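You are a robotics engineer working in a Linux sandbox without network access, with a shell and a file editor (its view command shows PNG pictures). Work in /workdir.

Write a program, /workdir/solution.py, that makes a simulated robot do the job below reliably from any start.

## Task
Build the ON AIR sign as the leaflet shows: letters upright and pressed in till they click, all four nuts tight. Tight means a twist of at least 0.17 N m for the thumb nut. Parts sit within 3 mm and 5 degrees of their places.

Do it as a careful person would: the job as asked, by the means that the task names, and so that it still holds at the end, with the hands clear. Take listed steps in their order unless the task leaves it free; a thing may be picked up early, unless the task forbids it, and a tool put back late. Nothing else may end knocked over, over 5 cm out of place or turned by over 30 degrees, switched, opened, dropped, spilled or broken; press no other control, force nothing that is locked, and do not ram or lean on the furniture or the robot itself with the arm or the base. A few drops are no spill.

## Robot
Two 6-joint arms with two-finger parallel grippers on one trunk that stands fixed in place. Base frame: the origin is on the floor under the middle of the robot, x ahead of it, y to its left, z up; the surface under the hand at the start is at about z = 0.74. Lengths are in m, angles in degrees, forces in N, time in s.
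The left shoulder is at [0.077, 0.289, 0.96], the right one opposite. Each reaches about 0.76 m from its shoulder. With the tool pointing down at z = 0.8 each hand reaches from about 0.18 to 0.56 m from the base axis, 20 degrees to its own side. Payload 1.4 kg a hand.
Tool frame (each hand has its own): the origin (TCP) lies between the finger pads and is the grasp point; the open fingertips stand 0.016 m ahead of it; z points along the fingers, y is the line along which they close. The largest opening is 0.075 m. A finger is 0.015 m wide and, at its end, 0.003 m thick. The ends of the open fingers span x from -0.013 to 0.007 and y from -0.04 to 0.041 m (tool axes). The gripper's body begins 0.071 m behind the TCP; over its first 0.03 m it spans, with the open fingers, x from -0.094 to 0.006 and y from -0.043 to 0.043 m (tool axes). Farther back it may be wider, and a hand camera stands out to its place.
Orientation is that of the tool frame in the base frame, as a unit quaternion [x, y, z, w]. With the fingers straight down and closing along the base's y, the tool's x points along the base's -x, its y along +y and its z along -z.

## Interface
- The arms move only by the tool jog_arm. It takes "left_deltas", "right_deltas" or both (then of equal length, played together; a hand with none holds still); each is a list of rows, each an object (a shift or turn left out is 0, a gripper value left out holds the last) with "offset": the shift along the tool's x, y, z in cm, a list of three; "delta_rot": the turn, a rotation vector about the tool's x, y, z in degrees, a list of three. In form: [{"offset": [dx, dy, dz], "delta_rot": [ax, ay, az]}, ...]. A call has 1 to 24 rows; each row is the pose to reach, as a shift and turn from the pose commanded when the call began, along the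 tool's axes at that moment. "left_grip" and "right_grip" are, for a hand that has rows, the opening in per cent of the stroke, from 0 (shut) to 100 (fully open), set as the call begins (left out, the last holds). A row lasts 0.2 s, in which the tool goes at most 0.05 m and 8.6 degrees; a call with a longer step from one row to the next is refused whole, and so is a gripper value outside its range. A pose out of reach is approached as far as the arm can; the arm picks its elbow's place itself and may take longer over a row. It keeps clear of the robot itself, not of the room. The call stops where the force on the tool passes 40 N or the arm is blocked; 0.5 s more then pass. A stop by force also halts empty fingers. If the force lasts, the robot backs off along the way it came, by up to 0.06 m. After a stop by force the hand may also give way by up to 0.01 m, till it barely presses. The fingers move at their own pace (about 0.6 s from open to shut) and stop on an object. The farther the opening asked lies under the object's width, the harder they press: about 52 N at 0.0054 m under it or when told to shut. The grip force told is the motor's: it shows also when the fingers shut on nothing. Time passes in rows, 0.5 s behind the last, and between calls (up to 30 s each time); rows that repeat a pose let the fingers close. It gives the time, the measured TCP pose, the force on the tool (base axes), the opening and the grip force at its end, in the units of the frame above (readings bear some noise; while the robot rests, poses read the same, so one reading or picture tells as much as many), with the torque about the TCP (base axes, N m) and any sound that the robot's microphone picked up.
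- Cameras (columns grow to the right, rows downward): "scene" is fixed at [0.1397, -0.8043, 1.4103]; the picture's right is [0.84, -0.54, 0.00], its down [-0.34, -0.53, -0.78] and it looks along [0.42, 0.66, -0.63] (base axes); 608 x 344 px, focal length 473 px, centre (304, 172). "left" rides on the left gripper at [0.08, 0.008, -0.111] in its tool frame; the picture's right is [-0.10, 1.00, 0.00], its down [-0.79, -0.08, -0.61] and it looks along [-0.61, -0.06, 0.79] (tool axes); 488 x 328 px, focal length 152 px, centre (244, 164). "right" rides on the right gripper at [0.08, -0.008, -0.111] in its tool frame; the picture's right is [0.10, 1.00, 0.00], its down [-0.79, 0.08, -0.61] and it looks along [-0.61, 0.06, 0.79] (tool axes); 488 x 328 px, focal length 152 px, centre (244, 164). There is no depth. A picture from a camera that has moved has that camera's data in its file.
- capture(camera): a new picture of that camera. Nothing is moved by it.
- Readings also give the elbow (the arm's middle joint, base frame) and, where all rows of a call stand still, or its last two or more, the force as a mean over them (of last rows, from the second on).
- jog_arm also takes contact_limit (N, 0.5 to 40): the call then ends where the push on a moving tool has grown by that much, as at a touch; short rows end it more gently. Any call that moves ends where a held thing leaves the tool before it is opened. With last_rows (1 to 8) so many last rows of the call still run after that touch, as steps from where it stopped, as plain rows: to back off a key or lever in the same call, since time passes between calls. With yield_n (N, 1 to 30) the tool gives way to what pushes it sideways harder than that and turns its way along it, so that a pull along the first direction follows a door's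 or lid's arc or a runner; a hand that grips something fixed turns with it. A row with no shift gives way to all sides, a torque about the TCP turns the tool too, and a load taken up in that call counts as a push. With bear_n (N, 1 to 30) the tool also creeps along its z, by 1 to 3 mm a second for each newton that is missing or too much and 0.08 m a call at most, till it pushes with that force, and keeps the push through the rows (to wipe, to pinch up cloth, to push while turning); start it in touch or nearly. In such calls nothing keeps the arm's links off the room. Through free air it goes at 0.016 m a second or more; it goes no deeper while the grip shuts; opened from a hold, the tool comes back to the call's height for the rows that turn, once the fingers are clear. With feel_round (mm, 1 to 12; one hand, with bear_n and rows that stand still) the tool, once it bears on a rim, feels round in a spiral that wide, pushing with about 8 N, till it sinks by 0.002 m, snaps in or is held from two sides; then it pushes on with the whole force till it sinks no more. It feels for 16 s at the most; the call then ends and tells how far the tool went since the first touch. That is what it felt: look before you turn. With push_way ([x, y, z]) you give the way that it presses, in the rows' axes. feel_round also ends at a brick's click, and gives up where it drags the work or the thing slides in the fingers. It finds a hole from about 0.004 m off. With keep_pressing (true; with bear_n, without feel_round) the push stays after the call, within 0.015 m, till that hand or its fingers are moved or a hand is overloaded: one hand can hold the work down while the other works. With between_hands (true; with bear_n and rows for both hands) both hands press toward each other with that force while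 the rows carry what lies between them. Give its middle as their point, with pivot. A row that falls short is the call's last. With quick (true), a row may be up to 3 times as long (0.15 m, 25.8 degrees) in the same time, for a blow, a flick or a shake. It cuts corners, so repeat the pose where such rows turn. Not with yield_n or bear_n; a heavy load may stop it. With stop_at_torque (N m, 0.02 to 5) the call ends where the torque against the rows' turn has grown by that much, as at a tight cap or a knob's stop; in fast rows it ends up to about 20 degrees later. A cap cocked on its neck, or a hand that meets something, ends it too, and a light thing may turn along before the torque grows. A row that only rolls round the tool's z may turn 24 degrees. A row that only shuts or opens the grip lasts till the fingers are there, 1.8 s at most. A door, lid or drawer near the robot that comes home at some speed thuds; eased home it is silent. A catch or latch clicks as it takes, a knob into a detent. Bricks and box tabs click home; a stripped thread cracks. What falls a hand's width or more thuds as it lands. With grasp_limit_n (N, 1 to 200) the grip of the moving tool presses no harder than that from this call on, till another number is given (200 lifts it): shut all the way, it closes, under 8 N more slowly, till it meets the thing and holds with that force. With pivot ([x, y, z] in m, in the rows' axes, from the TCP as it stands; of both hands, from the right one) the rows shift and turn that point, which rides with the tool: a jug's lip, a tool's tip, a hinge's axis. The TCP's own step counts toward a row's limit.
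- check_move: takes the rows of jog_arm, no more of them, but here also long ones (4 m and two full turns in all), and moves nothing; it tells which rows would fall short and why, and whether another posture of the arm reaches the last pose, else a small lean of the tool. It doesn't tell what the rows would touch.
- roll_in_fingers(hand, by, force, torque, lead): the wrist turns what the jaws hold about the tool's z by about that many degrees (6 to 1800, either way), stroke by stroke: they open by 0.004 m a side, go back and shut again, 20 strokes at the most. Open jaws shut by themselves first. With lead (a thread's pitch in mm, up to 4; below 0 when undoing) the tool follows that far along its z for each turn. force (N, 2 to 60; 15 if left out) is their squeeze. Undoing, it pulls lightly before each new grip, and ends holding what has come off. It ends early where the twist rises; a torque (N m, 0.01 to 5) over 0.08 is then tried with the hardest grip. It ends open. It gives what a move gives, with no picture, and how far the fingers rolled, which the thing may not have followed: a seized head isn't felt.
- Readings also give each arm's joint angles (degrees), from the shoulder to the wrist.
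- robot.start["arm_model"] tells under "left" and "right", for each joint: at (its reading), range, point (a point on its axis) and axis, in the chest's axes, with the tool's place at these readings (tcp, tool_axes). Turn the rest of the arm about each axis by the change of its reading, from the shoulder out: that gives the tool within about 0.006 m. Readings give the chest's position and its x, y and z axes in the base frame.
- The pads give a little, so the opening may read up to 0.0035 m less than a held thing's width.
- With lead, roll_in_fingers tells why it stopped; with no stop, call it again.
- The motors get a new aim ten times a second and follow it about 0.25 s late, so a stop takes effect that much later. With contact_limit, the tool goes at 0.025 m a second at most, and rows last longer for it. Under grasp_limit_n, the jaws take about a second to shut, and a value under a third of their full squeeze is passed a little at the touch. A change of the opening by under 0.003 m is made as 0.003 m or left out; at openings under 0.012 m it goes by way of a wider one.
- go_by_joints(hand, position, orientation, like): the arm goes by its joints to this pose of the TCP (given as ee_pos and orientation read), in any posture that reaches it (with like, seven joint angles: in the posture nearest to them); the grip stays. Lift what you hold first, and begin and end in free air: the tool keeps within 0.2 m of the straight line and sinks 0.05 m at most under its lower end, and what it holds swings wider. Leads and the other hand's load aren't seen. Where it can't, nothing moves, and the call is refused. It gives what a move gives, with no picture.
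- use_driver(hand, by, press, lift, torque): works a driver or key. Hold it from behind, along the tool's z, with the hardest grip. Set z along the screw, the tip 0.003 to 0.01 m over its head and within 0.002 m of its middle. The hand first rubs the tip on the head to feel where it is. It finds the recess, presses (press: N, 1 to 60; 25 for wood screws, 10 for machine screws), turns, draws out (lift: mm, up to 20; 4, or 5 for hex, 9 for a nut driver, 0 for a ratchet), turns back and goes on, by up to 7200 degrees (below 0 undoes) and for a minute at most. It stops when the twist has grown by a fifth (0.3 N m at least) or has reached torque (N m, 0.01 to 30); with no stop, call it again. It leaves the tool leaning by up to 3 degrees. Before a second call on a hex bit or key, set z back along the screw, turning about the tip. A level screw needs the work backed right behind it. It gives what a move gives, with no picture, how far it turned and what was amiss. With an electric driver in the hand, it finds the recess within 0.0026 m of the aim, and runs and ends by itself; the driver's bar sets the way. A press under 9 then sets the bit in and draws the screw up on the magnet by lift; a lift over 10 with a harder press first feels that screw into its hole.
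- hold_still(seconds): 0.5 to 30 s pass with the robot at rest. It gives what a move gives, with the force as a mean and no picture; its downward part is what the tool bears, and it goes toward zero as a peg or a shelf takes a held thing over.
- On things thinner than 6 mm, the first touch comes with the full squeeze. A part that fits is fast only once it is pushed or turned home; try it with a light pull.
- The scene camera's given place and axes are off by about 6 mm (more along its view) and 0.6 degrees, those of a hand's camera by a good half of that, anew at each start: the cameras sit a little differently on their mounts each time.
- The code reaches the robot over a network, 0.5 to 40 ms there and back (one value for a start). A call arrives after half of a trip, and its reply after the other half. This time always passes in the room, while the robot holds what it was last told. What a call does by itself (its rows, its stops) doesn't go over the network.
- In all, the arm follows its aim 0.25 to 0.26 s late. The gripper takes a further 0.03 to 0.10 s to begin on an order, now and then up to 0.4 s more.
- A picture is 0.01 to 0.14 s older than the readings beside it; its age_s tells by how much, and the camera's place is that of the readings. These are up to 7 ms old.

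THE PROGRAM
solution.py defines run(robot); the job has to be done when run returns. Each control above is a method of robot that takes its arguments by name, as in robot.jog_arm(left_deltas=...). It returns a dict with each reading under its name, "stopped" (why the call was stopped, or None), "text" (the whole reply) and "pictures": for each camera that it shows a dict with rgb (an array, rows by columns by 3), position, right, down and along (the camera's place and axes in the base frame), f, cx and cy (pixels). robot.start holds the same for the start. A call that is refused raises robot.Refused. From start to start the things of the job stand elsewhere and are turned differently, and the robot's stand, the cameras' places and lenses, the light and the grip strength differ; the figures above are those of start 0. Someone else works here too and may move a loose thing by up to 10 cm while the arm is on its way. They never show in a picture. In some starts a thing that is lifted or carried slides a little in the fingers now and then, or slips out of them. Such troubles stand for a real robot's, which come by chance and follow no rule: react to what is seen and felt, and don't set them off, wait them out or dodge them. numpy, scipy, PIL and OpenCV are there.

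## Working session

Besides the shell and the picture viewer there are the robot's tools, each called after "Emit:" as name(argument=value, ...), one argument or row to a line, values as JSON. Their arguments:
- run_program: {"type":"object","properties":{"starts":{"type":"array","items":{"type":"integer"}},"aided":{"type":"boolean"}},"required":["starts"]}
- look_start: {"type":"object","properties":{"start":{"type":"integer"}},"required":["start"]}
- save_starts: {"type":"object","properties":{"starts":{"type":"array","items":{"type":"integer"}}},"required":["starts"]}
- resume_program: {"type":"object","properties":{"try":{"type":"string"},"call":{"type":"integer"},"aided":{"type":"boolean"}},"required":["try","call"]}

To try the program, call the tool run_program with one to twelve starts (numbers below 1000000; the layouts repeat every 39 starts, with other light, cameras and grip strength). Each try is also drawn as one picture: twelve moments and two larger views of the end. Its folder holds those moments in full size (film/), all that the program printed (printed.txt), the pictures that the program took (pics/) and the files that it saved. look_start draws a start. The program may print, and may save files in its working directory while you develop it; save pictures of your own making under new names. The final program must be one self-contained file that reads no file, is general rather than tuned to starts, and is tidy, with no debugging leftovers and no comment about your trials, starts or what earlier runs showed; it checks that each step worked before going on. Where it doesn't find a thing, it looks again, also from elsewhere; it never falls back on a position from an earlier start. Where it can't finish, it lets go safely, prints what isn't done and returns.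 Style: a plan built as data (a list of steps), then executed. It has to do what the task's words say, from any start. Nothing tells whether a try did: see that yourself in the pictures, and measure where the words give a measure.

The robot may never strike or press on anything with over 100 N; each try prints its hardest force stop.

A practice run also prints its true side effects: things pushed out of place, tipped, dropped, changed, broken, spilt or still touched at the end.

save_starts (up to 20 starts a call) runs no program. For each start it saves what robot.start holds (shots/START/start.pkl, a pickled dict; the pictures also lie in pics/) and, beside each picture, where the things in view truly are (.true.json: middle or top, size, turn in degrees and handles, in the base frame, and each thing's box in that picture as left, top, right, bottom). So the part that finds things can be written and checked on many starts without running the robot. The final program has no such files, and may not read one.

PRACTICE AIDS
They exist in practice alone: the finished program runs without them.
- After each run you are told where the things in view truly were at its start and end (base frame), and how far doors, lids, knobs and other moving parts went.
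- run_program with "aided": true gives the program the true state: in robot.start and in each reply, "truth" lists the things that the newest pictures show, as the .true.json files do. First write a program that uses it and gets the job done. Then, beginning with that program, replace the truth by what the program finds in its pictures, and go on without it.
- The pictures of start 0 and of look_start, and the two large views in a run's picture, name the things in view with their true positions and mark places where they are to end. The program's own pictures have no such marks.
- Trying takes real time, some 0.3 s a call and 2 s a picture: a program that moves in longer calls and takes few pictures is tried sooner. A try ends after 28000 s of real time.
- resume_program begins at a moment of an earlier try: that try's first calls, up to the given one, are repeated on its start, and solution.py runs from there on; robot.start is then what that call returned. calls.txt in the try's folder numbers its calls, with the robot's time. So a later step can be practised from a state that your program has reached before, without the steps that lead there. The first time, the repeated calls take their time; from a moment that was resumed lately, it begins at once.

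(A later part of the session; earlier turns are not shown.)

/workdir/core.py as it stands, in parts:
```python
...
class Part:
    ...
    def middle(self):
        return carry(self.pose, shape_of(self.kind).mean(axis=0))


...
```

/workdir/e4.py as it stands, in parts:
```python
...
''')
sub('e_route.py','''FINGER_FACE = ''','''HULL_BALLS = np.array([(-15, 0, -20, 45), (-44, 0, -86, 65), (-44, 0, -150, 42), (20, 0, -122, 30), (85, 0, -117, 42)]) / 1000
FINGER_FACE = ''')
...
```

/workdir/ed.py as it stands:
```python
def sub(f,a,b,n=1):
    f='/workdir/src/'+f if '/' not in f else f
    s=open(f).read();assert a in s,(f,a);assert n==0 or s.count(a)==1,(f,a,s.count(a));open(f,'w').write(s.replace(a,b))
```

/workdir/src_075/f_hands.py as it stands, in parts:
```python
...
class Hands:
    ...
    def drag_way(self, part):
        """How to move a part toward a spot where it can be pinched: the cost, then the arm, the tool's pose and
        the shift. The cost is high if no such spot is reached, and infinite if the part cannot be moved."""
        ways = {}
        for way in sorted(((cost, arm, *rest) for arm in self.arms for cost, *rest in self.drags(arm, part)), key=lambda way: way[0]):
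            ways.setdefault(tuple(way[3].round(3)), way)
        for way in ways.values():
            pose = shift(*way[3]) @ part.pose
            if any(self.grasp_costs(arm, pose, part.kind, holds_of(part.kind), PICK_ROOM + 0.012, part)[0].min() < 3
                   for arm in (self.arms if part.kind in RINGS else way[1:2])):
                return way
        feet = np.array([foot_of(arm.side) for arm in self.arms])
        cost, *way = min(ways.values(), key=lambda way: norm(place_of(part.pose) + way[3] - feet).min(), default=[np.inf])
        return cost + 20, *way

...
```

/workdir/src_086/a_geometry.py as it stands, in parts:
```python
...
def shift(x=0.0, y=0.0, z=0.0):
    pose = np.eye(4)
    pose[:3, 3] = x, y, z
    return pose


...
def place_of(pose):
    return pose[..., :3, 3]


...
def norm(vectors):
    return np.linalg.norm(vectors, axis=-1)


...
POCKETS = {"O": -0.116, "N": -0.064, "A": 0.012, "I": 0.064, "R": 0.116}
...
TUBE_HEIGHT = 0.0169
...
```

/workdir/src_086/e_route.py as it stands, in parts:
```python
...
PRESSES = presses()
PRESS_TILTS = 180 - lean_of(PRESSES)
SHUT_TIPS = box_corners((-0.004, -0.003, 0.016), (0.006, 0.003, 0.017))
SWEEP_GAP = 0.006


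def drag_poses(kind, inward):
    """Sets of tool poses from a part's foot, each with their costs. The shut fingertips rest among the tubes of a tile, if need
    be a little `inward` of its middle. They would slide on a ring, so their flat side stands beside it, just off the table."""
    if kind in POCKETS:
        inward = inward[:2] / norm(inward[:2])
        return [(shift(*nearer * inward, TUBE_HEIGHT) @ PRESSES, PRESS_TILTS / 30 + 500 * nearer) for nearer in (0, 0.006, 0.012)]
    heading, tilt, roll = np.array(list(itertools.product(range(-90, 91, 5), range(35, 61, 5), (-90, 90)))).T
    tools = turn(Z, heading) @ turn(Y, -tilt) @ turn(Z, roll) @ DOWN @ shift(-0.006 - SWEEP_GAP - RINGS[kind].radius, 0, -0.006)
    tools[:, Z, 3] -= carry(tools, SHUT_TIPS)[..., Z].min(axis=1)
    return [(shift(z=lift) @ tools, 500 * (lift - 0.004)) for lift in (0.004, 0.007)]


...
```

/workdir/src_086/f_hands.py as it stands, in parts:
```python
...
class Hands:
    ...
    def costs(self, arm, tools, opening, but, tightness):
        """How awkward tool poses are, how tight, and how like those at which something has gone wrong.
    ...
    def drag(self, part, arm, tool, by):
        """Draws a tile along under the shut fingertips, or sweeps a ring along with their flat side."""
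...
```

```bash
cd /workdir && cat src/f_hands.py
```

```text
# ---------------------------------------------------------------------------------------------
# Looking round, travelling, picking up and putting down
# ---------------------------------------------------------------------------------------------

# Where the left tool goes to look round, as x, y, z, yaw and outward tilt. The first is its place of rest.
LOOKOUTS = [(0.28, 0.42, 0.93, 0, 0), (0.46, 0.44, 0.92, 30, 10), (0.58, 0.32, 0.92, -10, 30),
            (0.52, 0.10, 0.93, -20, 20), (0.40, 0.10, 0.92, -90, 0), (0.36, 0.08, 0.93, 0, 5)]
PICK_ROOM, RELEASE_ROOM = 0.018, 0.005
HOVER = 0.04
SETTING_PITCH = 17
GRIP_FORCE, DRAG_FORCE = 35, 2.5
PECKS = 24


def lookout_pose(arm, x, y, z, yaw, tilt):
    return shift(x, arm.side * y, z) @ turn(Z, arm.side * yaw) @ turn(Y, -tilt) @ DOWN


def lookout(arm, *place):
    return arm.joints_for(lookout_pose(arm, *place))


@dataclass(eq=False)
class Load:
    """A part in the fingers. Its pose in the tool frame is `pose` as last seen, and `felt` as told by touch.
    `laying` holds the angles at which the cover is to be let down."""
    kind: str
    pose: np.ndarray
    width: float
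    felt: np.ndarray = None
    laying: tuple = ()


class Search:
    """Where a seat may lie from where it is seen, along the tool's x and y, given the pecks that missed it."""
    SPOTS = np.mgrid[-0.0048:0.005:0.0004, -0.0036:0.004:0.0004].reshape(2, -1).T
    CATCHES = np.exp(-0.5 * (norm(SPOTS[:, None] - SPOTS) / 0.0008) ** 2)

    def __init__(self):
        self.chances = (1 + norm(self.SPOTS / (0.002, 0.0012)) ** 2) ** -2.5
        self.drift = np.zeros(2)

    @property
    def aim(self):
        """The likeliest spot, less what the arm tends to land off its aim."""
        return self.SPOTS[np.argmax(self.CATCHES @ self.chances)] - self.drift

    def missed(self, landing):
        self.drift = self.drift + 0.35 * np.clip(landing - self.aim - self.drift, -0.002, 0.002)
        self.chances = self.chances * (1 - 0.75 * special.ndtr((0.0009 - norm(self.SPOTS - landing)) / 0.0003))


class Hands:
    def __init__(self, robot):
        self.robot = robot
        self.arms = [Arm(robot, name) for name in SIDES]
        self.bench = Bench(self.arms)
        self.mishaps = []

    def other(self, arm):
        return self.arms[1 - self.arms.index(arm)]

    @property
    def clicked(self):
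        """Whether the letter now being fitted has been heard to click home."""
        return len(self.bench.letters) < len(POCKETS) and any(arm.heard_click for arm in self.arms)

    def lookouts(self, arm):
        """The postures from which an arm looks round, slightly different ones after each mishap."""
        random = np.random.default_rng(len(self.mishaps))
        for place in LOOKOUTS:
            joints = lookout(arm, *(place + random.uniform(-1, 1, 5) * (0.04, 0.05, 0, 25, 5)))
            fit = self.mishaps and strain(joints) < 3 and (self.bench.leaflet is None or self.gaps(arm, joints[None], STROKE)[0] > 0.018)
            yield joints if fit else lookout(arm, *place)

    def survey(self):
        """Looks round with both hands, calibrates the arms on the case and finds everything."""
        bench, views = self.bench, {}
        for arm in self.arms:
            arm.follow([lookout(arm, *LOOKOUTS[0])], opening=STROKE)
        for arm in self.arms:
            views[arm] = []
            for joints in self.lookouts(arm):
                arm.follow([joints])
                views[arm].append(arm.picture())
            arm.learn_mount(views[arm])
            fits = [(find_case(arm.aim_view(view), 1), view) for view in views[arm][3:]]
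            if not any(fit for fit, _ in fits):
                raise Setback("the case is not to be seen")
            fit, first = max((pair for pair in fits if pair[0]), key=lambda pair: pair[0].agreed.sum())
            if bench.case is None:
                bench.calibration.loosen_case(0, 0, fit.pose)
            bench.calibration.update(arm, first, fit)
            bench.case = bench.calibration.case
            for view in views[arm][::-1]:
                if view is not first:
                    bench.see_case(arm, arm.aim_view(view))
            case = bench.case @ turn(Z, 180 * (bench.case[1, 0] * arm.side < 0))
            for reach, yaw, tilt in ((0.04, -60, 10), (0.12, 50, 10), (0.08, 0, 5)):
                x, y, _ = carry(case, (reach, 0, 0))
                for back in np.arange(0, 0.2, 0.02):
                    joints = lookout(arm, x + 0.02 - back, y * arm.side, 0.885, yaw, tilt + 100 * back)
                    if strain(joints) < 3:
                        arm.follow([joints])
                        views[arm].append(arm.picture())
                        bench.see_case(arm, views[arm][-1])
                        break
            arm.follow([lookout(arm, *LOOKOUTS[0])])
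        views = [arm.aim_view(view) for arm in self.arms for view in views[arm]]
        if not bench.see_stand(views):
            raise Setback("the cover is not to be seen")
        bench.home, bench.leaflet = bench.stand, find_leaflet(views, bench.stand[0, 3])
        bench.see_table(views)
        bench.see_all_parts(views)
        for kind in RINGS:
            bench.decoys[kind] = [(spot, score / 2) for spot, score in bench.ring_spots(views, kind)[1]]
        bench.surveyed = True

    def look_round(self):
        """Looks at the case, the stand and the parts afresh."""
        views = []
        for arm in self.arms:
            for joints in self.lookouts(arm):
                self.travel(arm, joints)
                views.append((arm, *self.look(arm)))
            self.rest(arm)
        self.bench.see_studs([(view, case) for _, view, case in views])
        views = [arm.aim_view(view) for arm, view, _ in views]
        if self.bench.cover is None:
            self.bench.cover_in_stand |= self.bench.see_stand(views)
        self.bench.see_all_parts(views)
        self.bench.see_stray_tiles(views)
        for kind in set(self.bench.missing) & set(RINGS):
            self.bench.see_stray_ring(views, kind)

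    def withdraw(self):
        """Sets down what the hands still hold, and takes them to rest, the upper one first."""
        for arm in sorted(self.arms, key=lambda arm: -arm.tool[2, 3]):
            if arm.load and not arm.holds_load():
                self.bench.missing[arm.load.kind].append(arm.tool[:2, 3])
                arm.load = None
            if arm.clamping and not arm.load:
                arm.grip(arm.opening + PICK_ROOM)
            if arm.load and self.clicked:
                self.release(arm)
            arm.rise(min(0.04, TABLE + 0.11 - arm.tool[2, 3]))
            if arm.load and arm.load.kind != "cover":
                self.set_aside(arm)
            if not arm.load:
                self.rest(arm)

    def recover(self):
        """Notes where the hands were when something went wrong, frees them and looks round."""
        self.mishaps += [(arm, arm.tool) for arm in self.arms]
        if self.bench.leaflet is not None:
            self.withdraw()
            if not any(arm.load for arm in self.arms):
                self.look_round()

    def finish(self):
        """Frees the hands for good: what cannot be set aside is lowered until it is borne, and let go."""
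        try:
            self.withdraw()
        finally:
            for arm in [arm for arm in self.arms if arm.load]:
                path = arm.line(shift(z=TABLE - carry(arm.tool @ arm.load.pose, shape_of(arm.load.kind))[:, 2].min()) @ arm.tool)
                arm.follow([arm.joints, *path[joint_room(path) > 0]], contact_limit=8)
                self.release(arm, STROKE)
                self.rest(arm)

    def inspect(self, part, views):
        """Measures a stray part anew, above all in the first of some views."""
        if part.kind in RINGS:
            pose, unexplained = see_tumbled(views, part.kind, part.middle, self.bench.level_at, part.pose[:3, Z] * (not part.doubtful))
        else:
            pose, unexplained = fit_tile(views[0], part.kind, part.pose, spread(0.008, 8), views[0].gripper, (3, 2, 1.2, 0.6, 0, 0, 0)), 0
        part.pose = part.pose if pose is None else pose
        if pose is None or unexplained > 0.7 or self.bench.at_stud(part.middle):
            self.bench.loose.remove(part)
            raise Setback(f"the fallen {part.kind} is not where it was")

    def salvage_costs(self, part):
        """The holds on a stray part, and for each arm the cost of taking it so and turning it toward upright."""
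        holds, settings = holds_on_stray(part.kind, part.pose), turn(Y, -np.array(PITCHES)) @ DOWN
        rests = [unrest(part.kind, settings @ inverse(hold.pose)).min() + abs(hold.pitch) / 10 for hold in holds]
        return holds, np.array([self.hold_costs(arm, part.pose[None], holds, PICK_ROOM, part)[:, 0] + rests for arm in self.arms])

    def salvage_way(self, part, arms):
        holds, costs = self.salvage_costs(part)
        costs[[arm not in arms for arm in self.arms]] = np.inf
        return self.cheapest(costs, holds, f"the fallen {part.kind} cannot be taken")

    def stands(self, part, view):
        """Whether a stray part stands on the table after all, and a view shows it just as it shows the others."""
        if part.pose[2, 3] > TABLE + 0.004 or lean_of(part.pose) > 6:
            return False
        pose = shift(*part.pose[:2, 3], TABLE) @ turn(Z, yaw_of(part.pose))
        if part.kind in POCKETS or any(flat_gap(pose, seen) < 0.006 for _, seen in find_rings(view, part.kind, view.gripper, [pose])):
            part.pose, part.astray, part.doubtful = pose, False, False
        return not part.astray

    def salvage(self, part):
        """Looks closely at a stray part and, unless it stands on the table after all, takes it and sets it aside."""
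        self.bench.missing.setdefault(part.kind, [])
        self.bench.decoys[part.kind].append((part.middle, 0.4))
        views = [self.look(self.watch(carry(part.pose, shape_of(part.kind)), self.arms))[0]]
        self.inspect(part, views)
        if self.stands(part, views[0]):
            self.bench.decoys[part.kind].pop()
            return
        if np.isinf(self.salvage_costs(part)[1]).all():
            make_room(self, lambda: self.salvage_costs(part)[1].min())
        arm, hold = self.salvage_way(part, self.arms)
        self.travel(arm, self.hover(arm, part.pose @ hold.pose), hold.width + PICK_ROOM)
        views.insert(0, self.look(arm)[0])
        self.inspect(part, views)
        hold = self.salvage_way(part, [arm])[1]
        self.travel(arm, self.hover(arm, part.pose @ hold.pose), hold.width + PICK_ROOM)
        if part.kind in RINGS:
            self.seize(arm, part, part.pose, hold, views[0], -0.007)
        else:
            descent = Descent(arm, part.pose @ hold.pose)
            descent.alight((0.004, 0.004), 0.008)
            self.take(descent, part, part.pose, hold)
        self.set_aside(arm)

    def cheapest(self, costs, choices, failure):
        """The arm and the choice with the least cost, of a row of costs for each arm."""
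        if not np.isfinite(np.min(costs)):
            raise Setback(failure)
        side, index = np.unravel_index(np.argmin(costs), np.shape(costs))
        return self.arms[side], choices[index]

    def set_aside(self, arm):
        """Puts the held part down on a free spot near by, as upright as the hand can. If that is not upright,
        the spot lets the hand take it again from either side and turn it on."""
        load, spots = arm.load, self.bench.bare[self.bench.room_at(self.bench.bare) > 0.045]
        spots = spots[np.argsort(norm(spots - arm.tool[:2, 3]))]
        places = (np.array([shift(*spot, TABLE) for spot in np.vstack([spots[:15], spots[15:400:8]])])[:, None] @ twins_of("nut")).reshape(-1, 4, 4)
        settings = {hold.pitch: hold.pose for hold in holds_of(load.kind)[:len(PITCHES)]}
        rests = {pitch: unrest(load.kind, pose @ load.pose) + abs(pitch) / 10 for pitch, pose in settings.items()}

        def costs_at(pitch):
            return self.costs(arm, places @ settings[pitch], load.width + PICK_ROOM, None, (0.001, 0.005, 8))

        for pitch in sorted((pitch for pitch in PITCHES if np.isfinite(rests[pitch])), key=rests.get):
            costs = costs_at(pitch)
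            effort = costs + 10 * norm(places[:, :2, 3] - arm.tool[:2, 3]) + np.abs(arm.joints_for(places @ settings[pitch]) - arm.joints).max(axis=1) / 90
            if tumble_of(load.kind, settings[pitch] @ load.pose) > 45:
                effort += np.minimum(costs_at(min(PITCHES)) + costs_at(max(PITCHES)), 10)
            if costs.min() < 5:
                return self.put_down(arm, places[np.argmin(np.where(costs < 5, effort, np.inf))] @ settings[pitch])
        raise Setback(f"there is no room to put the {load.kind} down")

    def gaps(self, arm, joints, opening, but=None):
        """The clearance of an empty hand at some postures, once the other arm has gone to rest."""
        other = self.other(arm)
        return clearance(arm, joints, opening, self.bench.obstacles(but), other, lookout(other, *LOOKOUTS[0]))

    def gaps_now(self, arm, joints):
        """The clearance at some postures with both hands as they are."""
        other = self.other(arm)
        points = arm.load and carry(arm.load.pose, surface_points(shape_of(arm.load.kind)))
        held = [(other.tool @ other.load.pose, shape_of(other.load.kind))] if other.load else []
        return clearance(arm, joints, arm.opening, self.bench.obstacles() + held, other, other.joints, points)

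    def travel(self, arm, goal, opening=None):
        """Takes an arm to a posture by a clear way. The other one goes to rest first, unless it holds something."""
        if not self.other(arm).load:
            self.rest(self.other(arm))
        if opening is not None and opening < arm.opening - 0.002:
            arm.grip(opening)
        self.go(arm, goal)
        if opening is not None and opening > arm.opening + 0.002:
            arm.grip(opening)

    def go(self, arm, goal):
        path = route(arm, goal, lambda joints: self.gaps_now(arm, joints))
        if path is None:
            raise Setback("no clear way")
        if not arm.follow(path):
            raise Setback(f"the arm was stopped on its way: {arm.reply['stopped']}")

    def rest(self, arm):
        goal = lookout(arm, *LOOKOUTS[0])
        if np.abs(arm.joints - goal).max() > 5:
            self.go(arm, goal)

    def viewpoint(self, arm, points):
        """The posture from which an arm's camera shows most of some points, and how well (0 if not at all)."""
        x, y = points[:, :2].mean(axis=0)
        places = itertools.product(x + np.array([-0.12, -0.06, 0, 0.06]), y * arm.side + np.array([-0.05, 0.03, 0.11, 0.19, 0.27]),
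                                   (0.86, 0.9, 0.94), range(-90, 91, 30), (0, 15, 30))
        joints = arm.joints_for(np.array([lookout_pose(arm, *place) for place in places]))
        joints = joints[strain(joints) < 2]
< truncated lines 298-388 >
...lds_load():
            raise Setback(f"the {load.kind} is not in the fingers")
        start, closing = view.tool @ load.felt, np.abs(load.felt[1, :3]) > 0.7
        sigma = np.where(closing, 0.0005, (0.003, 0.003, 0.0003))
        if load.kind in RINGS:
            faces_camera = carry(inverse(start), place_of(view.camera))[Z] > 0.03
            painting = fit_ring(view, load.kind, start, sigma, view.gripper, -0.001) if faces_camera else None
            pose = painting and painting.pose
        else:
            pose = fit_tile(view, load.kind, start, spread(sigma, 0.7), np.zeros_like(view.gripper))
        if pose is not None:
            load.pose = inverse(view.tool) @ pose

    def find(self, arm, part, tool_for, opening):
        """Hovers over a part until a picture shows it where it was thought to be; returns that picture."""
        for _ in range(4):
            self.travel(arm, self.hover(arm, tool_for()), opening)
            before, sightings = part.pose, part.sightings
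            view = self.look(arm)[0]
            self.bench.see_parts(view, forget=False)
            if part.sightings == sightings:
                view = self.look(self.watch(carry(part.pose, shape_of(part.kind)), [arm]))[0]
                self.bench.see_parts(view)
                if part.sightings <= 1:
                    break
                self.travel(arm, self.hover(arm, tool_for()))
            if flat_gap(before, part.pose) < 0.008:
                return view
        raise Setback(f"the {part.kind} is not where it was")

    def pick(self, arm, part, hold):
        """Takes a loose part up from the table."""
        view = self.find(arm, part, lambda: self.twin_for(arm, part, hold) @ hold.pose, hold.width + PICK_ROOM)
        twins = part.pose @ twins_of(part.kind)
        if part.kind in RINGS:
            twins = shift(*place_of(part.pose)) @ turn(Z, [yaw_of(arm.tool @ inverse(hold.pose))])
        self.seize(arm, part, twins[np.argmax(twins[:, :2, 0] @ (arm.tool @ inverse(hold.pose))[:2, 0])], hold, view)

    def seize(self, arm, part, pose, hold, view, deepest=-1.0):
        """Feels for the ground beside a part, corrects the pose that a view gave it by that, and takes it."""
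        descent = Descent(arm, shift(z=-hold.lift) @ pose @ hold.pose)
        rise = descent.touch(0.004, deepest)
        if rise > 0.008:
            raise Setback(f"a finger came down on something beside the {part.kind}")
        sight = carry(pose, (0, 0, shape_of(part.kind)[-1, 2])) - place_of(view.camera)
        self.take(descent, part, shift(*(sight * rise * (rise > deepest) / sight[2])) @ pose, hold)

    def take(self, descent, part, pose, hold):
        """Comes down on a part that is known to have a pose, and shuts the fingers on it."""
        arm, descent.goal = descent.arm, pose @ hold.pose
        if not descent.alight((0.0025, 0.0012)):
            raise Setback("the arm does not come to its place")
        arm.grip(0, GRIP_FORCE)
        self.bench.loose.remove(part)
        felt = frame(inverse(hold.pose)[:3, :3], place_of(inverse(arm.tool) @ pose) * (1, 0, 1))
        arm.load = Load(part.kind, felt, hold.width, felt)
        self.look(arm)

    def release(self, arm, room=RELEASE_ROOM):
        """Opens the fingers and lifts them clear."""
        arm.grip(arm.load.width + room)
        arm.load = None
        arm.rise(0.03)

    def put_down(self, arm, tool):
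        """Sets the held part on the table, with the tool at about a pose."""
        self.travel(arm, self.hover(arm, tool, 0.02))
        self.look(arm)
        Descent(arm, tool).touch(0.005)
        part = Part(arm.load.kind, arm.tool @ arm.load.pose, sightings=2)
        arm.glide(arm.tool)
        part.astray = tumble_of(part.kind, part.pose) > 45
        if not part.astray:
            part.pose = shift(*part.middle[:2], TABLE) @ turn(Z, yaw_of(part.pose))
        self.bench.loose.append(part)
        self.release(arm, PICK_ROOM)

    def lower(self, arm, seat, lip):
        """Feels the lip above a seat with the held part set askew, then pecks until the part has gone past it.
        Returns the descent whose goal is on the lip."""
        load = arm.load

        def goal_for(case, offset):
            return case @ shift(z=lip) @ seat @ offset @ inverse(load.pose)

        def levelled(height):
            """The lip's height as felt, unless that is so far off that the part must sit otherwise in the fingers."""
            if abs(height) < 0.0025:
                return height
            load.felt = inverse(arm.tool) @ shift(z=-height) @ arm.tool @ load.felt
            return 0.0

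        askew = shift(y=0.005) if load.kind in RINGS else turn(Z, 9)
        self.travel(arm, self.hover(arm, goal_for(self.bench.case, askew), 0.018))
        descent = Descent(arm, goal_for(self.look(arm)[1], askew), carry(load.pose, shape_of(load.kind)[::2] * 0.5))
        level, past = descent.touch(0.002, -0.008), -min(0.55 * lip, 0.006)
        if level < -0.008:
            return descent
        search, level = Search(), levelled(level)
        for _ in range(PECKS):
            descent.go(0.012)
            goal, axes = goal_for(self.look(arm)[1], shift()), arm.tool[:2, :2]
            descent.goal = shift(*(axes @ search.aim), level) @ goal
            height = descent.touch(0.0015, past)
            if height < past or self.clicked:
                return descent
            if height > 0.0025 and load.kind in RINGS:
                level = levelled(level + height)
            search.missed((carry(arm.tool, descent.points) - carry(goal, descent.points)).mean(axis=0)[:2] @ axes)
        raise Setback(f"the {load.kind} does not go onto its place")

    def direct_ways(self, part, place, holds):
        """The cheapest way for each arm to take a part to a place, as (cost, arm, hold, the place's twin)."""
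        ways = []
        for arm in self.arms:
            costs, twins = self.grasp_costs(arm, place, part.kind, holds, RELEASE_ROOM, part)
            outward = (place_of(place) - foot_of(arm.side))[:2]
            beyond = shift(*(0.008 * outward / norm(outward))) @ twins @ np.array([hold.pose for hold in holds])
            costs = costs + [abs(hold.pitch) / 10 for hold in holds] + 10 * np.isinf(strain(arm.joints_for(beyond)))
            useful = np.flatnonzero(np.isfinite(costs))
            if len(useful):
                costs = costs[useful] + self.grasp_costs(arm, part.pose, part.kind, [holds[i] for i in useful], PICK_ROOM, part)[0]
                best = useful[costs.argmin()]
                ways.append((costs.min(), arm, holds[best], twins[best]))
        return min(ways, key=lambda way: way[0], default=(np.inf, None, None, None))

    def relay_way(self, part, place, holds):
        """The cheapest way to take a part to a free spot from which an arm can take it on to a place."""
        spots = self.bench.bare[self.bench.room_at(self.bench.bare, part) > 0.045]
        giver, taker = (min(self.arms, key=lambda arm: norm((place_of(pose) - foot_of(arm.side))[:2])) for pose in (part.pose, place))
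        reaches = np.array([norm(spots - foot_of(arm.side)[:2]) for arm in (giver, taker)])
        effort = (30 * (reaches - 0.43).clip(0) + 30 * (0.25 - reaches).clip(0)).sum(axis=0) + norm(spots - part.pose[:2, 3]) + norm(spots - place[:2, 3])
        ways = []
        for _ in range(6):
            spot = spots[effort.argmin()]
            effort = effort + 100 * (norm(spots - spot) < 0.05)
            for yaw in (0,) if part.kind in RINGS else range(0, 360, 45):
                pose = shift(*spot, TABLE) @ turn(Z, yaw)
                cost, *way = self.direct_ways(part, pose, holds_of(part.kind))
                if np.isfinite(cost):
                    before, part.pose = part.pose, pose
                    ways.append((cost + min(self.direct_ways(part, place, holds)[0], 50), *way))
                    part.pose = before
            if any(way[0] < 8 for way in ways):
                break
        return min(ways, key=lambda way: way[0], default=(np.inf, None, None, None))

    def drags(self, arm, part):
        """Some ways for an arm to move a part with its shut fingertips: their cost, the tool's pose from the
        part's foot, and the part's shift."""
        foot, gap = place_of(part.pose), SWEEP_GAP * (part.kind in RINGS)
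        for tools, efforts in drag_poses(part.kind, foot_of(arm.side) - foot):
            costs = self.press_costs(arm, shift(*foot) @ tools, part) + efforts
            usable = np.argsort(costs)[:min(np.isfinite(costs).sum(), 120)]
            for index in usable[::len(usable) // (40 if part.kind in RINGS else 15) + 1]:
                headings = tools[index, None, :3, X] if part.kind in RINGS else circle(1, 0, 16)
                shifts = headings[:, None] * np.arange(0, 0.23, 0.015)[:, None]
                room = self.bench.room_at((foot + shifts)[..., :2], part) - radius_of(part.kind)
                free = np.logical_and.accumulate(room >= min(room[0, 0], 0.006), axis=1)
                along_way, tips = np.full(free.shape, np.inf), foot + shifts + gap * headings[:, None]
                along_way[free] = self.press_costs(arm, np.array([shift(*tip) for tip in tips[free]]) @ tools[index], part)
                along_way = np.maximum.accumulate(along_way, axis=1) + costs[index] + 30 * norm(shifts)
                useful = np.isfinite(along_way) & (norm(shifts) > 0.02)
                yield from ((cost, tools[index], by) for cost, by in zip(along_way[useful], shifts[useful]))

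    def drag_way(self, part):
        """How to move a part toward a spot where it can be pinched, if possible even should it stop a little short:
        the cost, then the arm, the tool's pose and the shift. The cost is high if no such spot is reached, and
        infinite if the part cannot be moved."""
        def pinched_after(arm, by):
            return any(self.grasp_costs(each, shift(*by) @ part.pose, part.kind, holds_of(part.kind), PICK_ROOM + 0.012, part)[0].min() < 3
                       for each in (self.arms if part.kind in RINGS else [arm]))

        ways, barely = {}, []
        for way in sorted(((cost, arm, *rest) for arm in self.arms for cost, *rest in self.drags(arm, part)), key=lambda way: way[0]):
            ways.setdefault(tuple(way[3].round(3)), way)
        for cost, arm, tool, by in ways.values():
            if barely and cost > barely[0][0] + 5:
                break
            if pinched_after(arm, by):
                if pinched_after(arm, by * (1 - 0.01 / norm(by))):
                    return cost, arm, tool, by
                barely.append((cost, arm, tool, by))
        if barely:
            return barely[0]
        feet = np.array([foot_of(arm.side) for arm in self.arms])
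        cost, *way = min(ways.values(), key=lambda way: norm(place_of(part.pose) + way[3] - feet).min(), default=[np.inf])
        return cost + 20, *way

    def drag(self, part, arm, tool, by):
        """Draws a tile along under the shut fingertips, or sweeps a ring along with their flat side."""
        self.find(arm, part, lambda: shift(*place_of(part.pose)) @ tool, 0.0)
        aim, heading = shift(*place_of(part.pose)) @ tool, by / norm(by)
        Descent(arm, aim).touch(0.003)
        lift, gap, force = (carry(tool, SHUT_TIPS)[:, Z].min(), SWEEP_GAP, 0) if part.kind in RINGS else (0, 0, DRAG_FORCE)
        start, push = shift(z=lift) @ arm.tool, arm.give_under(np.array([0, 0, -force]), place_of(part.pose))
        end = shift(*(by + gap * heading)[:2], start[Z, 3] - aim[Z, 3]) @ aim
        path = np.array([arm.joints] + [arm.joints_near(pose) for pose in between(start, end, 1 + int(norm(by) / 0.012))])
        path = path[np.logical_and.accumulate(joint_room(path) > 0)]
        arm.send(path[1:] + np.sign(np.diff(path, axis=0)) * LAG + push, pace=0.2)
        arm.send([arm.joints])
        part.pose, part.sharpness = shift(*heading * (place_of(arm.tool - aim) @ heading - gap)) @ part.pose, 0.0
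        arm.rise(HOVER)
        self.bench.see_parts(self.look(arm)[0])

    def reach_cost(self, part):
        """The cost of getting hold of a part, be it after a drag. A sleeve is apt to topple in one."""
        cost = min(self.grasp_costs(arm, part.pose, part.kind, holds_of(part.kind), PICK_ROOM, part)[0].min() for arm in self.arms)
        return cost if np.isfinite(cost) else self.drag_way(part)[0] + (30 if part.kind == "sleeve" else 10)

    def bring_near(self, part):
        """Frees a part that cannot be pinched where it lies, by shifting the cover or by dragging the part."""
        cost, *way = self.drag_way(part)
        if (cost > 20 or part.kind == "sleeve") and make_room(self, lambda: self.reach_cost(part)):
            return
        if not way:
            raise Setback(f"no {part.kind} can be reached")
        self.drag(part, *way)

    def sure_parts(self, kind):
        """The loose parts of a kind that have been seen twice, after a second look if there are none."""
        while True:
            parts = [part for part in self.bench.loose if part.kind == kind]
            if not parts:
                self.bench.missing.setdefault(kind, [])
                raise Setback(f"no {kind} is to be seen")
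            if any(part.sightings > 1 for part in parts):
                return [part for part in parts if part.sightings > 1]
            part = max(parts, key=lambda part: part.sharpness)
            self.bench.see_parts(self.look(self.watch(carry(part.pose, shape_of(kind)), self.arms))[0])
            self.bench.loose = [other for other in self.bench.loose if other is not part or part.sightings > 1]

    def fetch(self, kind, seat):
        """Picks a part of a kind up so that it can go onto a seat. Returns the arm and the seat's twin for it."""
        holds = [hold for hold in holds_of(kind) if abs(hold.pitch) <= SETTING_PITCH]
        for _ in range(10):
            place = self.bench.case @ seat
            parts = sorted(self.sure_parts(kind), key=lambda part: (not part.astray, flat_gap(part.pose, place)))
            if parts[0].astray:
                self.salvage(parts[0])
                continue
            (cost, arm, hold, twin), part = min(((self.direct_ways(part, place, holds), part) for part in parts), key=lambda pair: pair[0][0])
            for other in parts if cost > 7 else ():
                relay_cost, *relay = self.relay_way(other, place, holds)
                if relay_cost + 3 < cost:
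                    self.pick(relay[0], other, relay[1])
                    self.put_down(relay[0], relay[2] @ inverse(relay[0].load.pose))
                    break
            else:
                if not np.isfinite(cost):
                    self.bring_near(part)
                    continue
                twin = inverse(self.bench.case) @ twin
                self.pick(arm, part, hold)
                return arm, twin
        raise Setback(f"the {kind} cannot be brought to its place")
```

```bash
cd /workdir && cat src/c_arm.py
```

```text
# ---------------------------------------------------------------------------------------------
# An arm: its true pose, and moves that allow for the friction in its joints
# ---------------------------------------------------------------------------------------------

# How an arm differs from its readings: the joints' offsets, their give per N m of the arm's own weight,
# the slack in the base joint, and the misplacement of the arm's foot and of the tool.
OFFSET, GIVE, SLACK, FOOT, TOOL = slice(0, 6), slice(6, 12), 12, slice(13, 19), slice(19, 25)
FAULT_MEAN = np.r_[np.zeros(6), 0, 0.08, 0.05, 0.7, 1.7, 0, 0.1, 0.01, 0, -0.004, 0, -1.0, 0, np.zeros(6)]
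FAULT_SIGMA = np.r_[1, 1, 1, 2.5, 1.5, 2.5, 1e-3, 0.06, 0.06, 0.4, 0.7, 1e-3, 0.06,
                    0.008, 0.008, 0.008, 0.7, 1.0, 0.1, 4e-4, 4e-4, 4e-4, 0.2, 0.2, 0.2]
LAG = np.array([0.11, 0.7, 0.45, 0.38, 0.18, 0.22])
STIFFNESS = np.radians([80.0, 80, 80, 10, 10, 10])
MOST_GIVE = 9.3
TOUCH_FORCE, FRICTION_FORCE, BUMP_FORCE = 2.2, 7.0, 11.0
GIVE_PER_NEWTON = 0.00011
AIM_SCATTER = 0.00085
ROW_SHIFT, ROW_TURN, ROWS = 0.044, 7.5, 24
OVERREACH, STRETCHED_ELBOW = 3, 24
SMALL_PART = circle(0.015, 0.01, 4)


class Setback(Exception):
    """Something went wrong that a fresh try may mend."""


class Arm:
    def __init__(self, robot, name):
        self.robot, self.name, self.side = robot, name, SIDES[name]
        self.fault = FAULT_MEAN.copy()
        self.mount = camera_mount(self.side)
        self.lead = np.zeros(6)
        self.slack = 0.0
        self.load = None
        self.heard_click = False
        self.note(robot.start)

    def hear(self, reply):
        self.heard_click |= any(sound in reply.get("text", "").partition("heard:")[2] for sound in ("snap", "click"))
        return reply

    def note(self, reply):
        """Takes in the readings of a reply."""
        reading = frame(Rotation.from_quat(reply[self.name + "_orientation"]).as_matrix(), reply[self.name + "_ee_pos"])
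        joints = backward(self.side, reading)
        self.joints = joints if np.isfinite(joints).all() else np.delete(reply[self.name + "_joint angles"], 2)
        self.opening = reply[self.name + "_gripper_width"]
        self.clamping = reply[self.name + "_grip_force"] > 3 and self.opening > 0.001
        self.force = np.array(reply.get(self.name + "_mean force", reply[self.name + "_wrist_force"]))
        self.twist = reply[self.name + "_ft_torque"][Z]
        self.reply = self.hear(reply)
        return reply

    def true_pose(self, joints, fault=None, slack=None):
        """Where the tool is when the joints read so."""
        fault = self.fault if fault is None else fault
        bent = joints + fault[OFFSET] + fault[GIVE] * gravity_load(self.side, joints)
        bent[..., 0] -= fault[SLACK] * (self.slack if slack is None else slack)
        foot = shift(*foot_of(self.side))
        return foot @ small_motion(fault[FOOT]) @ inverse(foot) @ forward(self.side, bent)[0] @ small_motion(fault[TOOL])

    @property
    def tool(self):
        return self.true_pose(self.joints)

    def joints_for(self, tool, slack=0.0):
        """The readings at which the tool truly has a pose (or each of several)."""
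        foot = shift(*foot_of(self.side))
        ideal = foot @ inverse(foot @ small_motion(self.fault[FOOT])) @ tool @ inverse(small_motion(self.fault[TOOL]))
        bent = backward(self.side, ideal)
        joints = bent - self.fault[OFFSET]
        for _ in range(2):
            joints = bent - self.fault[OFFSET] - self.fault[GIVE] * gravity_load(self.side, joints)
        joints[..., 0] += self.fault[SLACK] * slack
        return joints

    def joints_near(self, tool):
        """The readings for a tool pose, which is drawn in a little if it lies just beyond the arm's reach."""
        inward = (foot_of(self.side) - place_of(tool)) * (1, 1, 0)
        pulls = np.array([shift(*pull * inward / norm(inward)) for pull in np.arange(0, 0.013, 0.001)])
        choices = self.joints_for(pulls @ tool, self.slack)
        return choices[np.argmax(choices[:, 2] > STRETCHED_ELBOW)]

    def jacobian(self):
        """The tool's shift and turn (base axes, radians) per radian of each joint."""
        poses = forward(self.side, self.joints + np.vstack([np.zeros(6), 0.01 * np.eye(6)]))[0]
        turns = Rotation.from_matrix(poses[1:, :3, :3] @ poses[0, :3, :3].T).as_rotvec()
        return np.c_[place_of(poses[1:]) - place_of(poses[0]), turns].T / np.radians(0.01)

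    def send(self, aims, opening=None, pace=1.0, rest=1, **options):
        """Moves the joints' aims through these values; tells whether they were all reached."""
        aim, rows = self.joints + self.lead, []
        if not len(aims) or not np.isfinite(aims).all():
            raise Setback("a place is out of reach")
        for target in aims:
            start = rows[-1] if rows else aim
            probe = forward(self.side, np.linspace(start, target, 9))[0]
            steps = as_step(inverse(probe[:-1]) @ probe[1:])
            count = 8 * max(norm(steps[:, :3]).max() / ROW_SHIFT, norm(steps[:, 3:]).max() / ROW_TURN) / pace
            rows += list(np.linspace(start, target, int(count) + 2)[1:])
        rows += [rows[-1]] * rest
        if opening is not None:
            options[self.name + "_grip"] = float(np.clip(100 * opening / STROKE, 0, 100))
        for first in range(0, len(rows), ROWS):
            batch = np.array(rows[first:first + ROWS])
            steps = as_step(inverse(forward(self.side, aim)[0]) @ forward(self.side, batch)[0])
            options[self.name + "_deltas"] = [{"offset": list(100 * s[:3]), "delta_rot": list(s[3:])} for s in steps]
            reply = self.note(self.robot.jog_arm(**options))
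            if reply["stopped"] or "out of reach" in reply["text"]:
                self.lead = np.zeros(6)
                return False
            aim = batch[-1]
        self.lead = aim - self.joints
        return True

    def follow(self, path, trust=1.0, **options):
        """Moves the joints through these readings, each aim leading by what its joint will lag. `trust` is the
        share of the remaining error that is put down to bias, and so is allowed for from now on."""
        last, lead, aims = self.joints, self.lead, []
        for joints in np.clip(path, JOINT_LOW + 1, JOINT_HIGH - 1):
            moves = np.abs(joints - last) > 0.012
            lead = np.where(moves, np.sign(joints - last) * LAG, lead)
            self.slack = np.clip(self.slack + (joints[0] - last[0]) / 0.1, -1, 1) if moves[0] else self.slack
            aims += [last + lead] * bool(not aims and moves.any()) + [np.where(moves, joints, last) + lead]
            last = np.where(moves, joints, last)
        done = self.send(aims, **options)
        self.slack = np.clip(self.slack + (self.joints[0] - last[0]) / 0.1, -1, 1)
        weight = COVER_WEIGHT if self.load and self.load.kind == "cover" else 0
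        if done and abs(self.force[2] + weight) < TOUCH_FORCE and norm(self.force[:2]) < FRICTION_FORCE:
            self.lead += trust * (lead.clip(-LAG, LAG) - self.lead)
        return done

    def line(self, goal, start=None, spacing=0.012):
        """The readings along the straight way to a tool pose."""
        start = self.tool if start is None else start
        step = as_step(inverse(start) @ goal)
        return self.joints_for(between(start, goal, 1 + int(max(norm(step[:3]) / spacing, norm(step[3:]) / 6))), self.slack)

    def glide(self, goal, **options):
        path = self.line(goal)
        if joint_room(path).min() < -OVERREACH:
            raise Setback("a place is out of reach")
        return self.follow(path, **options)

    def way_up(self, joints, level):
        """The postures from one straight up to a level, drawn in toward the arm's foot as far as its reach demands."""
        tool = self.true_pose(joints)
        inward = (foot_of(self.side) - place_of(tool))[:2]
        for pull in np.arange(0, 0.2, 0.01) if tool[2, 3] < level else ():
            path = self.line(shift(*(pull * inward / norm(inward)), level - tool[2, 3]) @ tool, tool)
            if strain(path[-1]) < np.inf and joint_room(path).min() > 0:
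                return np.vstack([joints, path])
        return joints[None]

    def rise(self, height):
        if height > 0:
            self.follow(self.way_up(self.joints, self.tool[2, 3] + height))

    def miss(self, goal, points=SMALL_PART):
        """How far these points on the tool lie from where a goal has them: sideways, and up or down."""
        errors = carry(self.tool, points) - carry(goal, points)
        return np.array([norm(errors[:, :2]).max(), abs(errors[:, 2].mean())])

    def grip(self, opening, force=200):
        """Opens or shuts the fingers where they are."""
        self.send([self.joints + self.lead], opening, rest=0, grasp_limit_n=force)

    def holds_load(self):
        return max(0.001, self.load.width - 0.006) < self.opening < self.load.width + 0.003

    def give_under(self, force, point):
        """How far beyond the joints their aims must lie for the tool to push so at a point."""
        wrench = np.r_[force, np.cross(point - place_of(self.tool), force)]
        return self.jacobian().T @ wrench / STIFFNESS

    def picture(self):
        picture = self.hear(self.robot.capture(camera=self.name))["pictures"][self.name]
        return View(picture, self.tool @ self.mount, self.tool, self.opening, self.joints, self.slack)

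    def aim_view(self, view):
        """Gives a view of this arm the pose that the calibration now tells."""
        view.tool = self.true_pose(view.joints, slack=view.slack)
        view.camera = view.tool @ self.mount
        return view

    def learn_mount(self, views):
        """Finds the camera's true place on the hand from the fingers in its pictures."""
        covariance = spread(0.003, 0.3)
        for view in views + views[:1]:
            fit = fit_fingers(self.aim_view(view), covariance + spread(3e-4, 0.01))
            if fit.agreed.min() >= 8:
                self.mount = inverse(fit.pose) @ view.camera
                covariance = inverse(inverse(covariance) + fit.information)


class Descent:
    """A way down to a tool pose. It rocks the tool slightly about some of its points, so that shoulder,
    elbow and wrist all keep moving: a joint that barely moves sticks, and spoils the landing."""
    HOP = 0.014
    ROCKS = np.linspace(-2.5, 2.5, 21)

    def __init__(self, arm, goal, points=SMALL_PART):
        self.arm, self.goal, self.points, self.doubt = arm, goal, points, 6.0
        joints = arm.joints_near(goal)
        self.heading = turn(Z, -arm.side * joints[0])
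        slopes = np.array([arm.joints_near(shift(*step) @ goal) - joints for step in -1e-4 * np.eye(3)]) / 1e-4
        top, hop, bottom = (arm.joints_for(self.pose(height, self.ROCKS)) for height in (0.021, self.HOP, -0.013))
        margins = (np.abs(hop - joints)[:, 1:4] / (AIM_SCATTER * norm(slopes.T)[1:4])).min(axis=1)
        merits = np.where(np.minimum(joint_room(top), joint_room(bottom)) > 1, margins.clip(max=5), -9)
        self.rock = self.ROCKS[np.argmax(merits - 0.5 * np.abs(self.ROCKS) - np.minimum(strain(hop), 9))]

    def pose(self, height, rock):
        pivot = shift(*carry(self.goal, self.points).mean(axis=0)) @ self.heading
        return shift(z=height) @ pivot @ turn(Y, rock * height / self.HOP) @ inverse(pivot) @ self.goal

    def go(self, height, trust=0.0, **options):
        joints = self.arm.joints_near(self.pose(height, self.rock))
        if joint_room(joints) < -OVERREACH or not self.arm.follow([joints], trust, **options):
            raise Setback("the arm was stopped on its way down")

    @property
    def borne(self):
        return self.arm.force[2] > TOUCH_FORCE

    @property
    def height(self):
        """How far above the goal the tool is, allowing for its give under a push."""
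        rise = carry(self.arm.tool, self.points) - carry(self.goal, self.points)
        return rise[:, 2].mean() + GIVE_PER_NEWTON * self.arm.force[2]

    def alight(self, tolerance, height=0.0):
        """Hops down to a height until it is met, sideways and vertically; tells whether it was."""
        for attempt in range(8):
            trust = self.doubt / (self.doubt + 1)
            self.doubt = trust + 0.08
            self.go(height + self.HOP)
            self.go(height, trust, pace=0.15, rest=2)
            if norm(self.arm.force[:2]) > max(BUMP_FORCE, 2 * self.arm.force[2]):
                raise Setback("the arm is held back on its way down")
            if (self.arm.miss(self.pose(height, self.rock), self.points) < np.array(tolerance) * (1 + 0.15 * attempt)).all():
                return True
            if self.borne and self.height > height + 0.004:
                break
        return False

    def lean(self):
        """Pushes straight down a little: a far-stretched arm is too soft to feel a touch otherwise."""
        push = self.arm.give_under(np.array([0, 0, -TOUCH_FORCE]), carry(self.arm.tool, self.points).mean(axis=0))
        self.arm.send([self.arm.joints + self.arm.lead + push], pace=0.15, rest=2)

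    def sink(self, heights, enough):
        """Goes down through some heights until something bears the tool or it is low enough; returns its height."""
        for height in heights:
            self.go(height, pace=0.08, rest=2)
            if not self.borne and self.height > max(height + 0.003, enough):
                self.lean()
            if self.borne or self.height < enough:
                break
        return self.height

    def touch(self, tolerance, enough=-1.0):
        """Goes down until something bears the tool or a height is passed; returns the height reached."""
        if self.alight((tolerance, 0.004), 0.006) or not self.borne:
            if self.sink((-0.005, -0.009, -0.013), enough) >= enough and not self.borne:
                raise Setback("nothing was felt where something should be")
        return self.height


class Calibration:
    """A Kalman filter over both arms' faults and the case's x, y and yaw, fed with views of the case."""
    JITTER = spread(3e-4, 0.07)

    def __init__(self, arms):
        self.arms = arms
        self.state = np.r_[np.tile(FAULT_MEAN, len(arms)), np.zeros(3)]
        self.covariance = np.diag(np.r_[np.tile(FAULT_SIGMA, len(arms)), 1, 1, 100] ** 2)
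        self.probes = np.r_[np.tile(FAULT_SIGMA, len(arms)), 1e-3, 1e-3, 0.1] * 0.01

    @staticmethod
    def case_at(state):
        return shift(*state[-3:-1], TABLE) @ turn(Z, state[-1])

    @property
    def case(self):
        return self.case_at(self.state)

    def fault_of(self, arm, state):
        return state[:-3].reshape(len(self.arms), -1)[self.arms.index(arm)]

    def loosen_case(self, distance, degrees, pose=None):
        """Allows for the case having been moved, to about a pose if one is given."""
        self.covariance[-3:, -3:] += np.diag([distance, distance, degrees]) ** 2
        if pose is not None:
            self.state[-3:] = *place_of(pose)[:2], yaw_of(pose)

    def predict(self, arm, view, state):
        """The case in the tool's frame, its slopes by the state, and its scatter from the arm's jitter."""
        def seen(at):
            return inverse(arm.true_pose(view.joints, self.fault_of(arm, at), view.slack)) @ self.case_at(at)

        case = seen(state)
        slopes = as_step(inverse(case) @ np.array([seen(state + probe) for probe in np.diag(self.probes)])).T / self.probes
        lever = as_step(inverse(case) @ np.array([small_motion(step) for step in 1e-4 * np.eye(6)]) @ case).T / 1e-4
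        return case, slopes, lever @ self.JITTER @ lever.T

    def doubt(self, arm, view):
        """The covariance of the case's pose in a view."""
        _, slopes, jitter = self.predict(arm, view, self.state)
        return slopes @ self.covariance @ slopes.T + jitter

    def surprise(self, arm, view, fit):
        """By how many standard deviations a fit is off: if the case has stayed put, and if it has slid."""
        error = as_step(inverse(self.case) @ fit.pose)
        scatter = self.doubt(arm, view) + 2 * inverse(fit.information + 1e-3 * np.eye(6))
        return [np.sqrt(error @ np.linalg.solve(scatter + slide, error)) for slide in (0, spread((0.1, 0.1, 0), (0, 0, 30)))]

    def update(self, arm, view, fit):
        """Learns from the case as fitted in a view, and brings the view's pose up to date."""
        measured, state = inverse(view.tool) @ fit.pose, self.state
        for _ in range(3):
            case, slopes, jitter = self.predict(arm, view, state)
            scatter = slopes @ self.covariance @ slopes.T + jitter + 2 * inverse(fit.information + 1e-3 * np.eye(6))
            gain = self.covariance @ slopes.T @ inverse(scatter)
            state = self.state + gain @ (as_step(inverse(case) @ measured) + slopes @ (state - self.state))
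        self.state, self.covariance = state, self.covariance - gain @ scatter @ gain.T
        for each in self.arms:
            each.fault = self.fault_of(each, state)
        return arm.aim_view(view).tool @ measured
```

```bash
cd /workdir && cat > e1.py <<'EOF'
from ed import sub
sub('e_route.py','''SWEEP_GAP = 0.006


def drag_poses(kind, inward):
    """Sets of tool poses from a part's foot, each with their costs. The shut fingertips rest among the tubes of a tile, if need
    be a little `inward` of its middle. They would slide on a ring, so their flat side stands beside it, just off the table."""
    if kind in POCKETS:
        inward = inward[:2] / norm(inward[:2])
        return [(shift(*nearer * inward, TUBE_HEIGHT) @ PRESSES, PRESS_TILTS / 30 + 500 * nearer) for nearer in (0, 0.006, 0.012)]
''','''SWEEP_GAP = 0.006
NUDGE = 0.014


def drag_poses(kind, inward):
    """Sets of tool poses from a part's foot, each with their costs and the longest stroke that is safe. The shut fingertips
    rest among the tubes of a tile, if need be a little `inward` of its middle, where more than a nudge may tip it over.
    They would slide on a ring, so their flat side stands beside it, just off the table."""
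    if kind in POCKETS:
        inward = inward[:2] / norm(inward[:2])
        return [(shift(*nearer * inward, TUBE_HEIGHT) @ PRESSES, PRESS_TILTS / 30 + 600 * nearer, NUDGE if nearer else np.inf)
                for nearer in (0, 0.004, 0.008, 0.012)]
''')
sub('e_route.py','''500 * (lift - 0.004)) for lift''','''500 * (lift - 0.004), np.inf) for lift''')
sub('f_hands.py','''        """Some ways for an arm to move a part with its shut fingertips: their cost, the tool's pose from the
        part's foot, and the part's shift."""''','''        """Some ways for an arm to move a part with its shut fingertips: their cost, the tool's pose from the
        part's foot, the part's shift, and how much of that may be made in one stroke."""''')
sub('f_hands.py','for tools, efforts in drag_poses','for tools, efforts, stroke in drag_poses')
sub('f_hands.py','((cost, tools[index], by) for cost','((cost, tools[index], by, stroke) for cost')
sub('f_hands.py','''the cost, then the arm, the tool's pose and the shift. The cost''','''the cost, then the arm, the tool's pose, the shift and the stroke. The cost''')
sub('f_hands.py','''        for cost, arm, tool, by in ways.values():
''','''        for way in ways.values():
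            cost, arm, _, by, _ = way
''')
sub('f_hands.py','''                    return cost, arm, tool, by
                barely.append((cost, arm, tool, by))''','''                    return way
                barely.append(way)''')
sub('f_hands.py','def drag(self, part, arm, tool, by):','def drag(self, part, arm, tool, by, stroke):')
sub('f_hands.py','''        aim, heading = shift(*place_of(part.pose)) @ tool, by / norm(by)
''','''        aim, heading, length = shift(*place_of(part.pose)) @ tool, by / norm(by), min(norm(by), stroke)
''')
sub('f_hands.py','''shift(*(by + gap * heading)[:2], start''','''shift(*(length + gap) * heading[:2], start''')
sub('f_hands.py','''1 + int(norm(by) / 0.012))])''','''1 + int(length / 0.012))])''')
EOF
python3 e1.py; grep -n "drag" xr.py xc.py dev.py | head; cat x2.py; grep -n "CHECKPOINT" runs/086_start166/log.txt | head -5; grep -n "TUBE_HEIGHT\|TILE" src/a_geometry.py src/b_vision.py | head -8; cat xr.py
```

```text
dev.py:74:traced(Hands,'drag_way',lambda r,h,part:(part.kind,place_of(part.pose)[:2])+((round(r[0],1),r[1].name,'tilt %.0f'%(180-lean_of(r[2])),1000*r[3][:2]) if len(r)>1 else ()))
def _fix(h): h.bench.home=h.bench.rack
def run(robot): go_on(robot,'079_start108/ck/r193',recover=True,fix=_fix)
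2:CHECKPOINT s0 0
44:CHECKPOINT s1 40
114:CHECKPOINT s2 83
174:CHECKPOINT s3 120
198:CHECKPOINT r134 134
src/a_geometry.py:141:TILE_HEIGHT = 0.014
src/a_geometry.py:142:TILE = box_corners((-0.021, -0.026, 0), (0.021, 0.026, TILE_HEIGHT))
src/a_geometry.py:143:TUBE_HEIGHT = 0.0169
src/a_geometry.py:153:STROKES = {letter: [np.c_[np.array(line) / 1000, np.full(len(line), TUBE_HEIGHT)] for line in lines]
src/b_vision.py:227:    pixels, rays = view.window(carry(start, TILE * (1.2, 1.2, 1.5)))
src/b_vision.py:355:        tiles = [carry(pose @ shift(POCKETS[letter], 0, POCKET_FLOOR), TILE) for letter in letters]
src/b_vision.py:443:    plan, found = Plan(view, TABLE + level + TUBE_HEIGHT, 0.002), []
T0=time.time();_co=carry_out
def carry_out(hands,step):
    i=PLAN.index(step);say('=====STEP',i,step.title,'cpu %.0f'%time.process_time(),'real %.0f'%(time.time()-T0),'sim',max(a.reply['time_s'] for a in hands.arms));hands.step=i;save(hands,f's{i}')
    try: return _co(hands,step)
    except Exception: say(traceback.format_exc());raise
_sbi=Setback.__init__
def _sb(self,*a): _sbi(self,*a);say('SETBACK',*a,'<',' '.join(f.name for f in traceback.extract_stack()[-6:-1]))
Setback.__init__=_sb
_rec=Hands.recover
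def _recover(h): save(h,f'r{h.robot.n}');_rec(h);say('RECOVERED',[(p.kind,np.round(1000*place_of(p.pose)[:2]).astype(int).tolist(),p.sightings) for p in h.bench.loose])
Hands.recover=_recover
_ts=turn_stroke
def turn_stroke(arm,tools,twists,by_feel):
    n=len(twists);r=_ts(arm,tools,twists,by_feel);say('STROKE',len(tools),r,twists[n:],'miss',1000*arm.miss(tools[r]));return r
_run=run
_H=Hands.__init__
def _init(h,robot): _H(h,robot);robot.hands=h
Hands.__init__=_init
def run(robot): _run(Spy(robot))
def go_on(robot,path,step=None,fix=None,until=99,recover=False):
    robot=Spy(robot);h=restore(robot,'/workdir/runs/'+path+'.pkl')
    upgrade(h)
    if fix: fix(h)
    if recover: h.recover()
    for s in PLAN[h.step if step is None else step:until]:
        if not carry_out(h,s): print('FAILED',s.title);break
    h.withdraw()
def upgrade(h):
    b=h.bench.__dict__
    if 'slid' not in b: b.update(slid=np.zeros(3),moved=np.zeros(3),decoys=collections.defaultdict(list),missing=collections.defaultdict(list),surveyed=True)
    for a in h.arms: a.__dict__.setdefault('clamping',False)
_mr=make_room
def make_room(h,t):
    r=_mr(h,t);say('MAKE_ROOM',r,'slid',1000*h.bench.slid,'moved',1000*h.bench.moved,'stand',mm(h.bench.stand),*ctrue(h.robot));return r
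```

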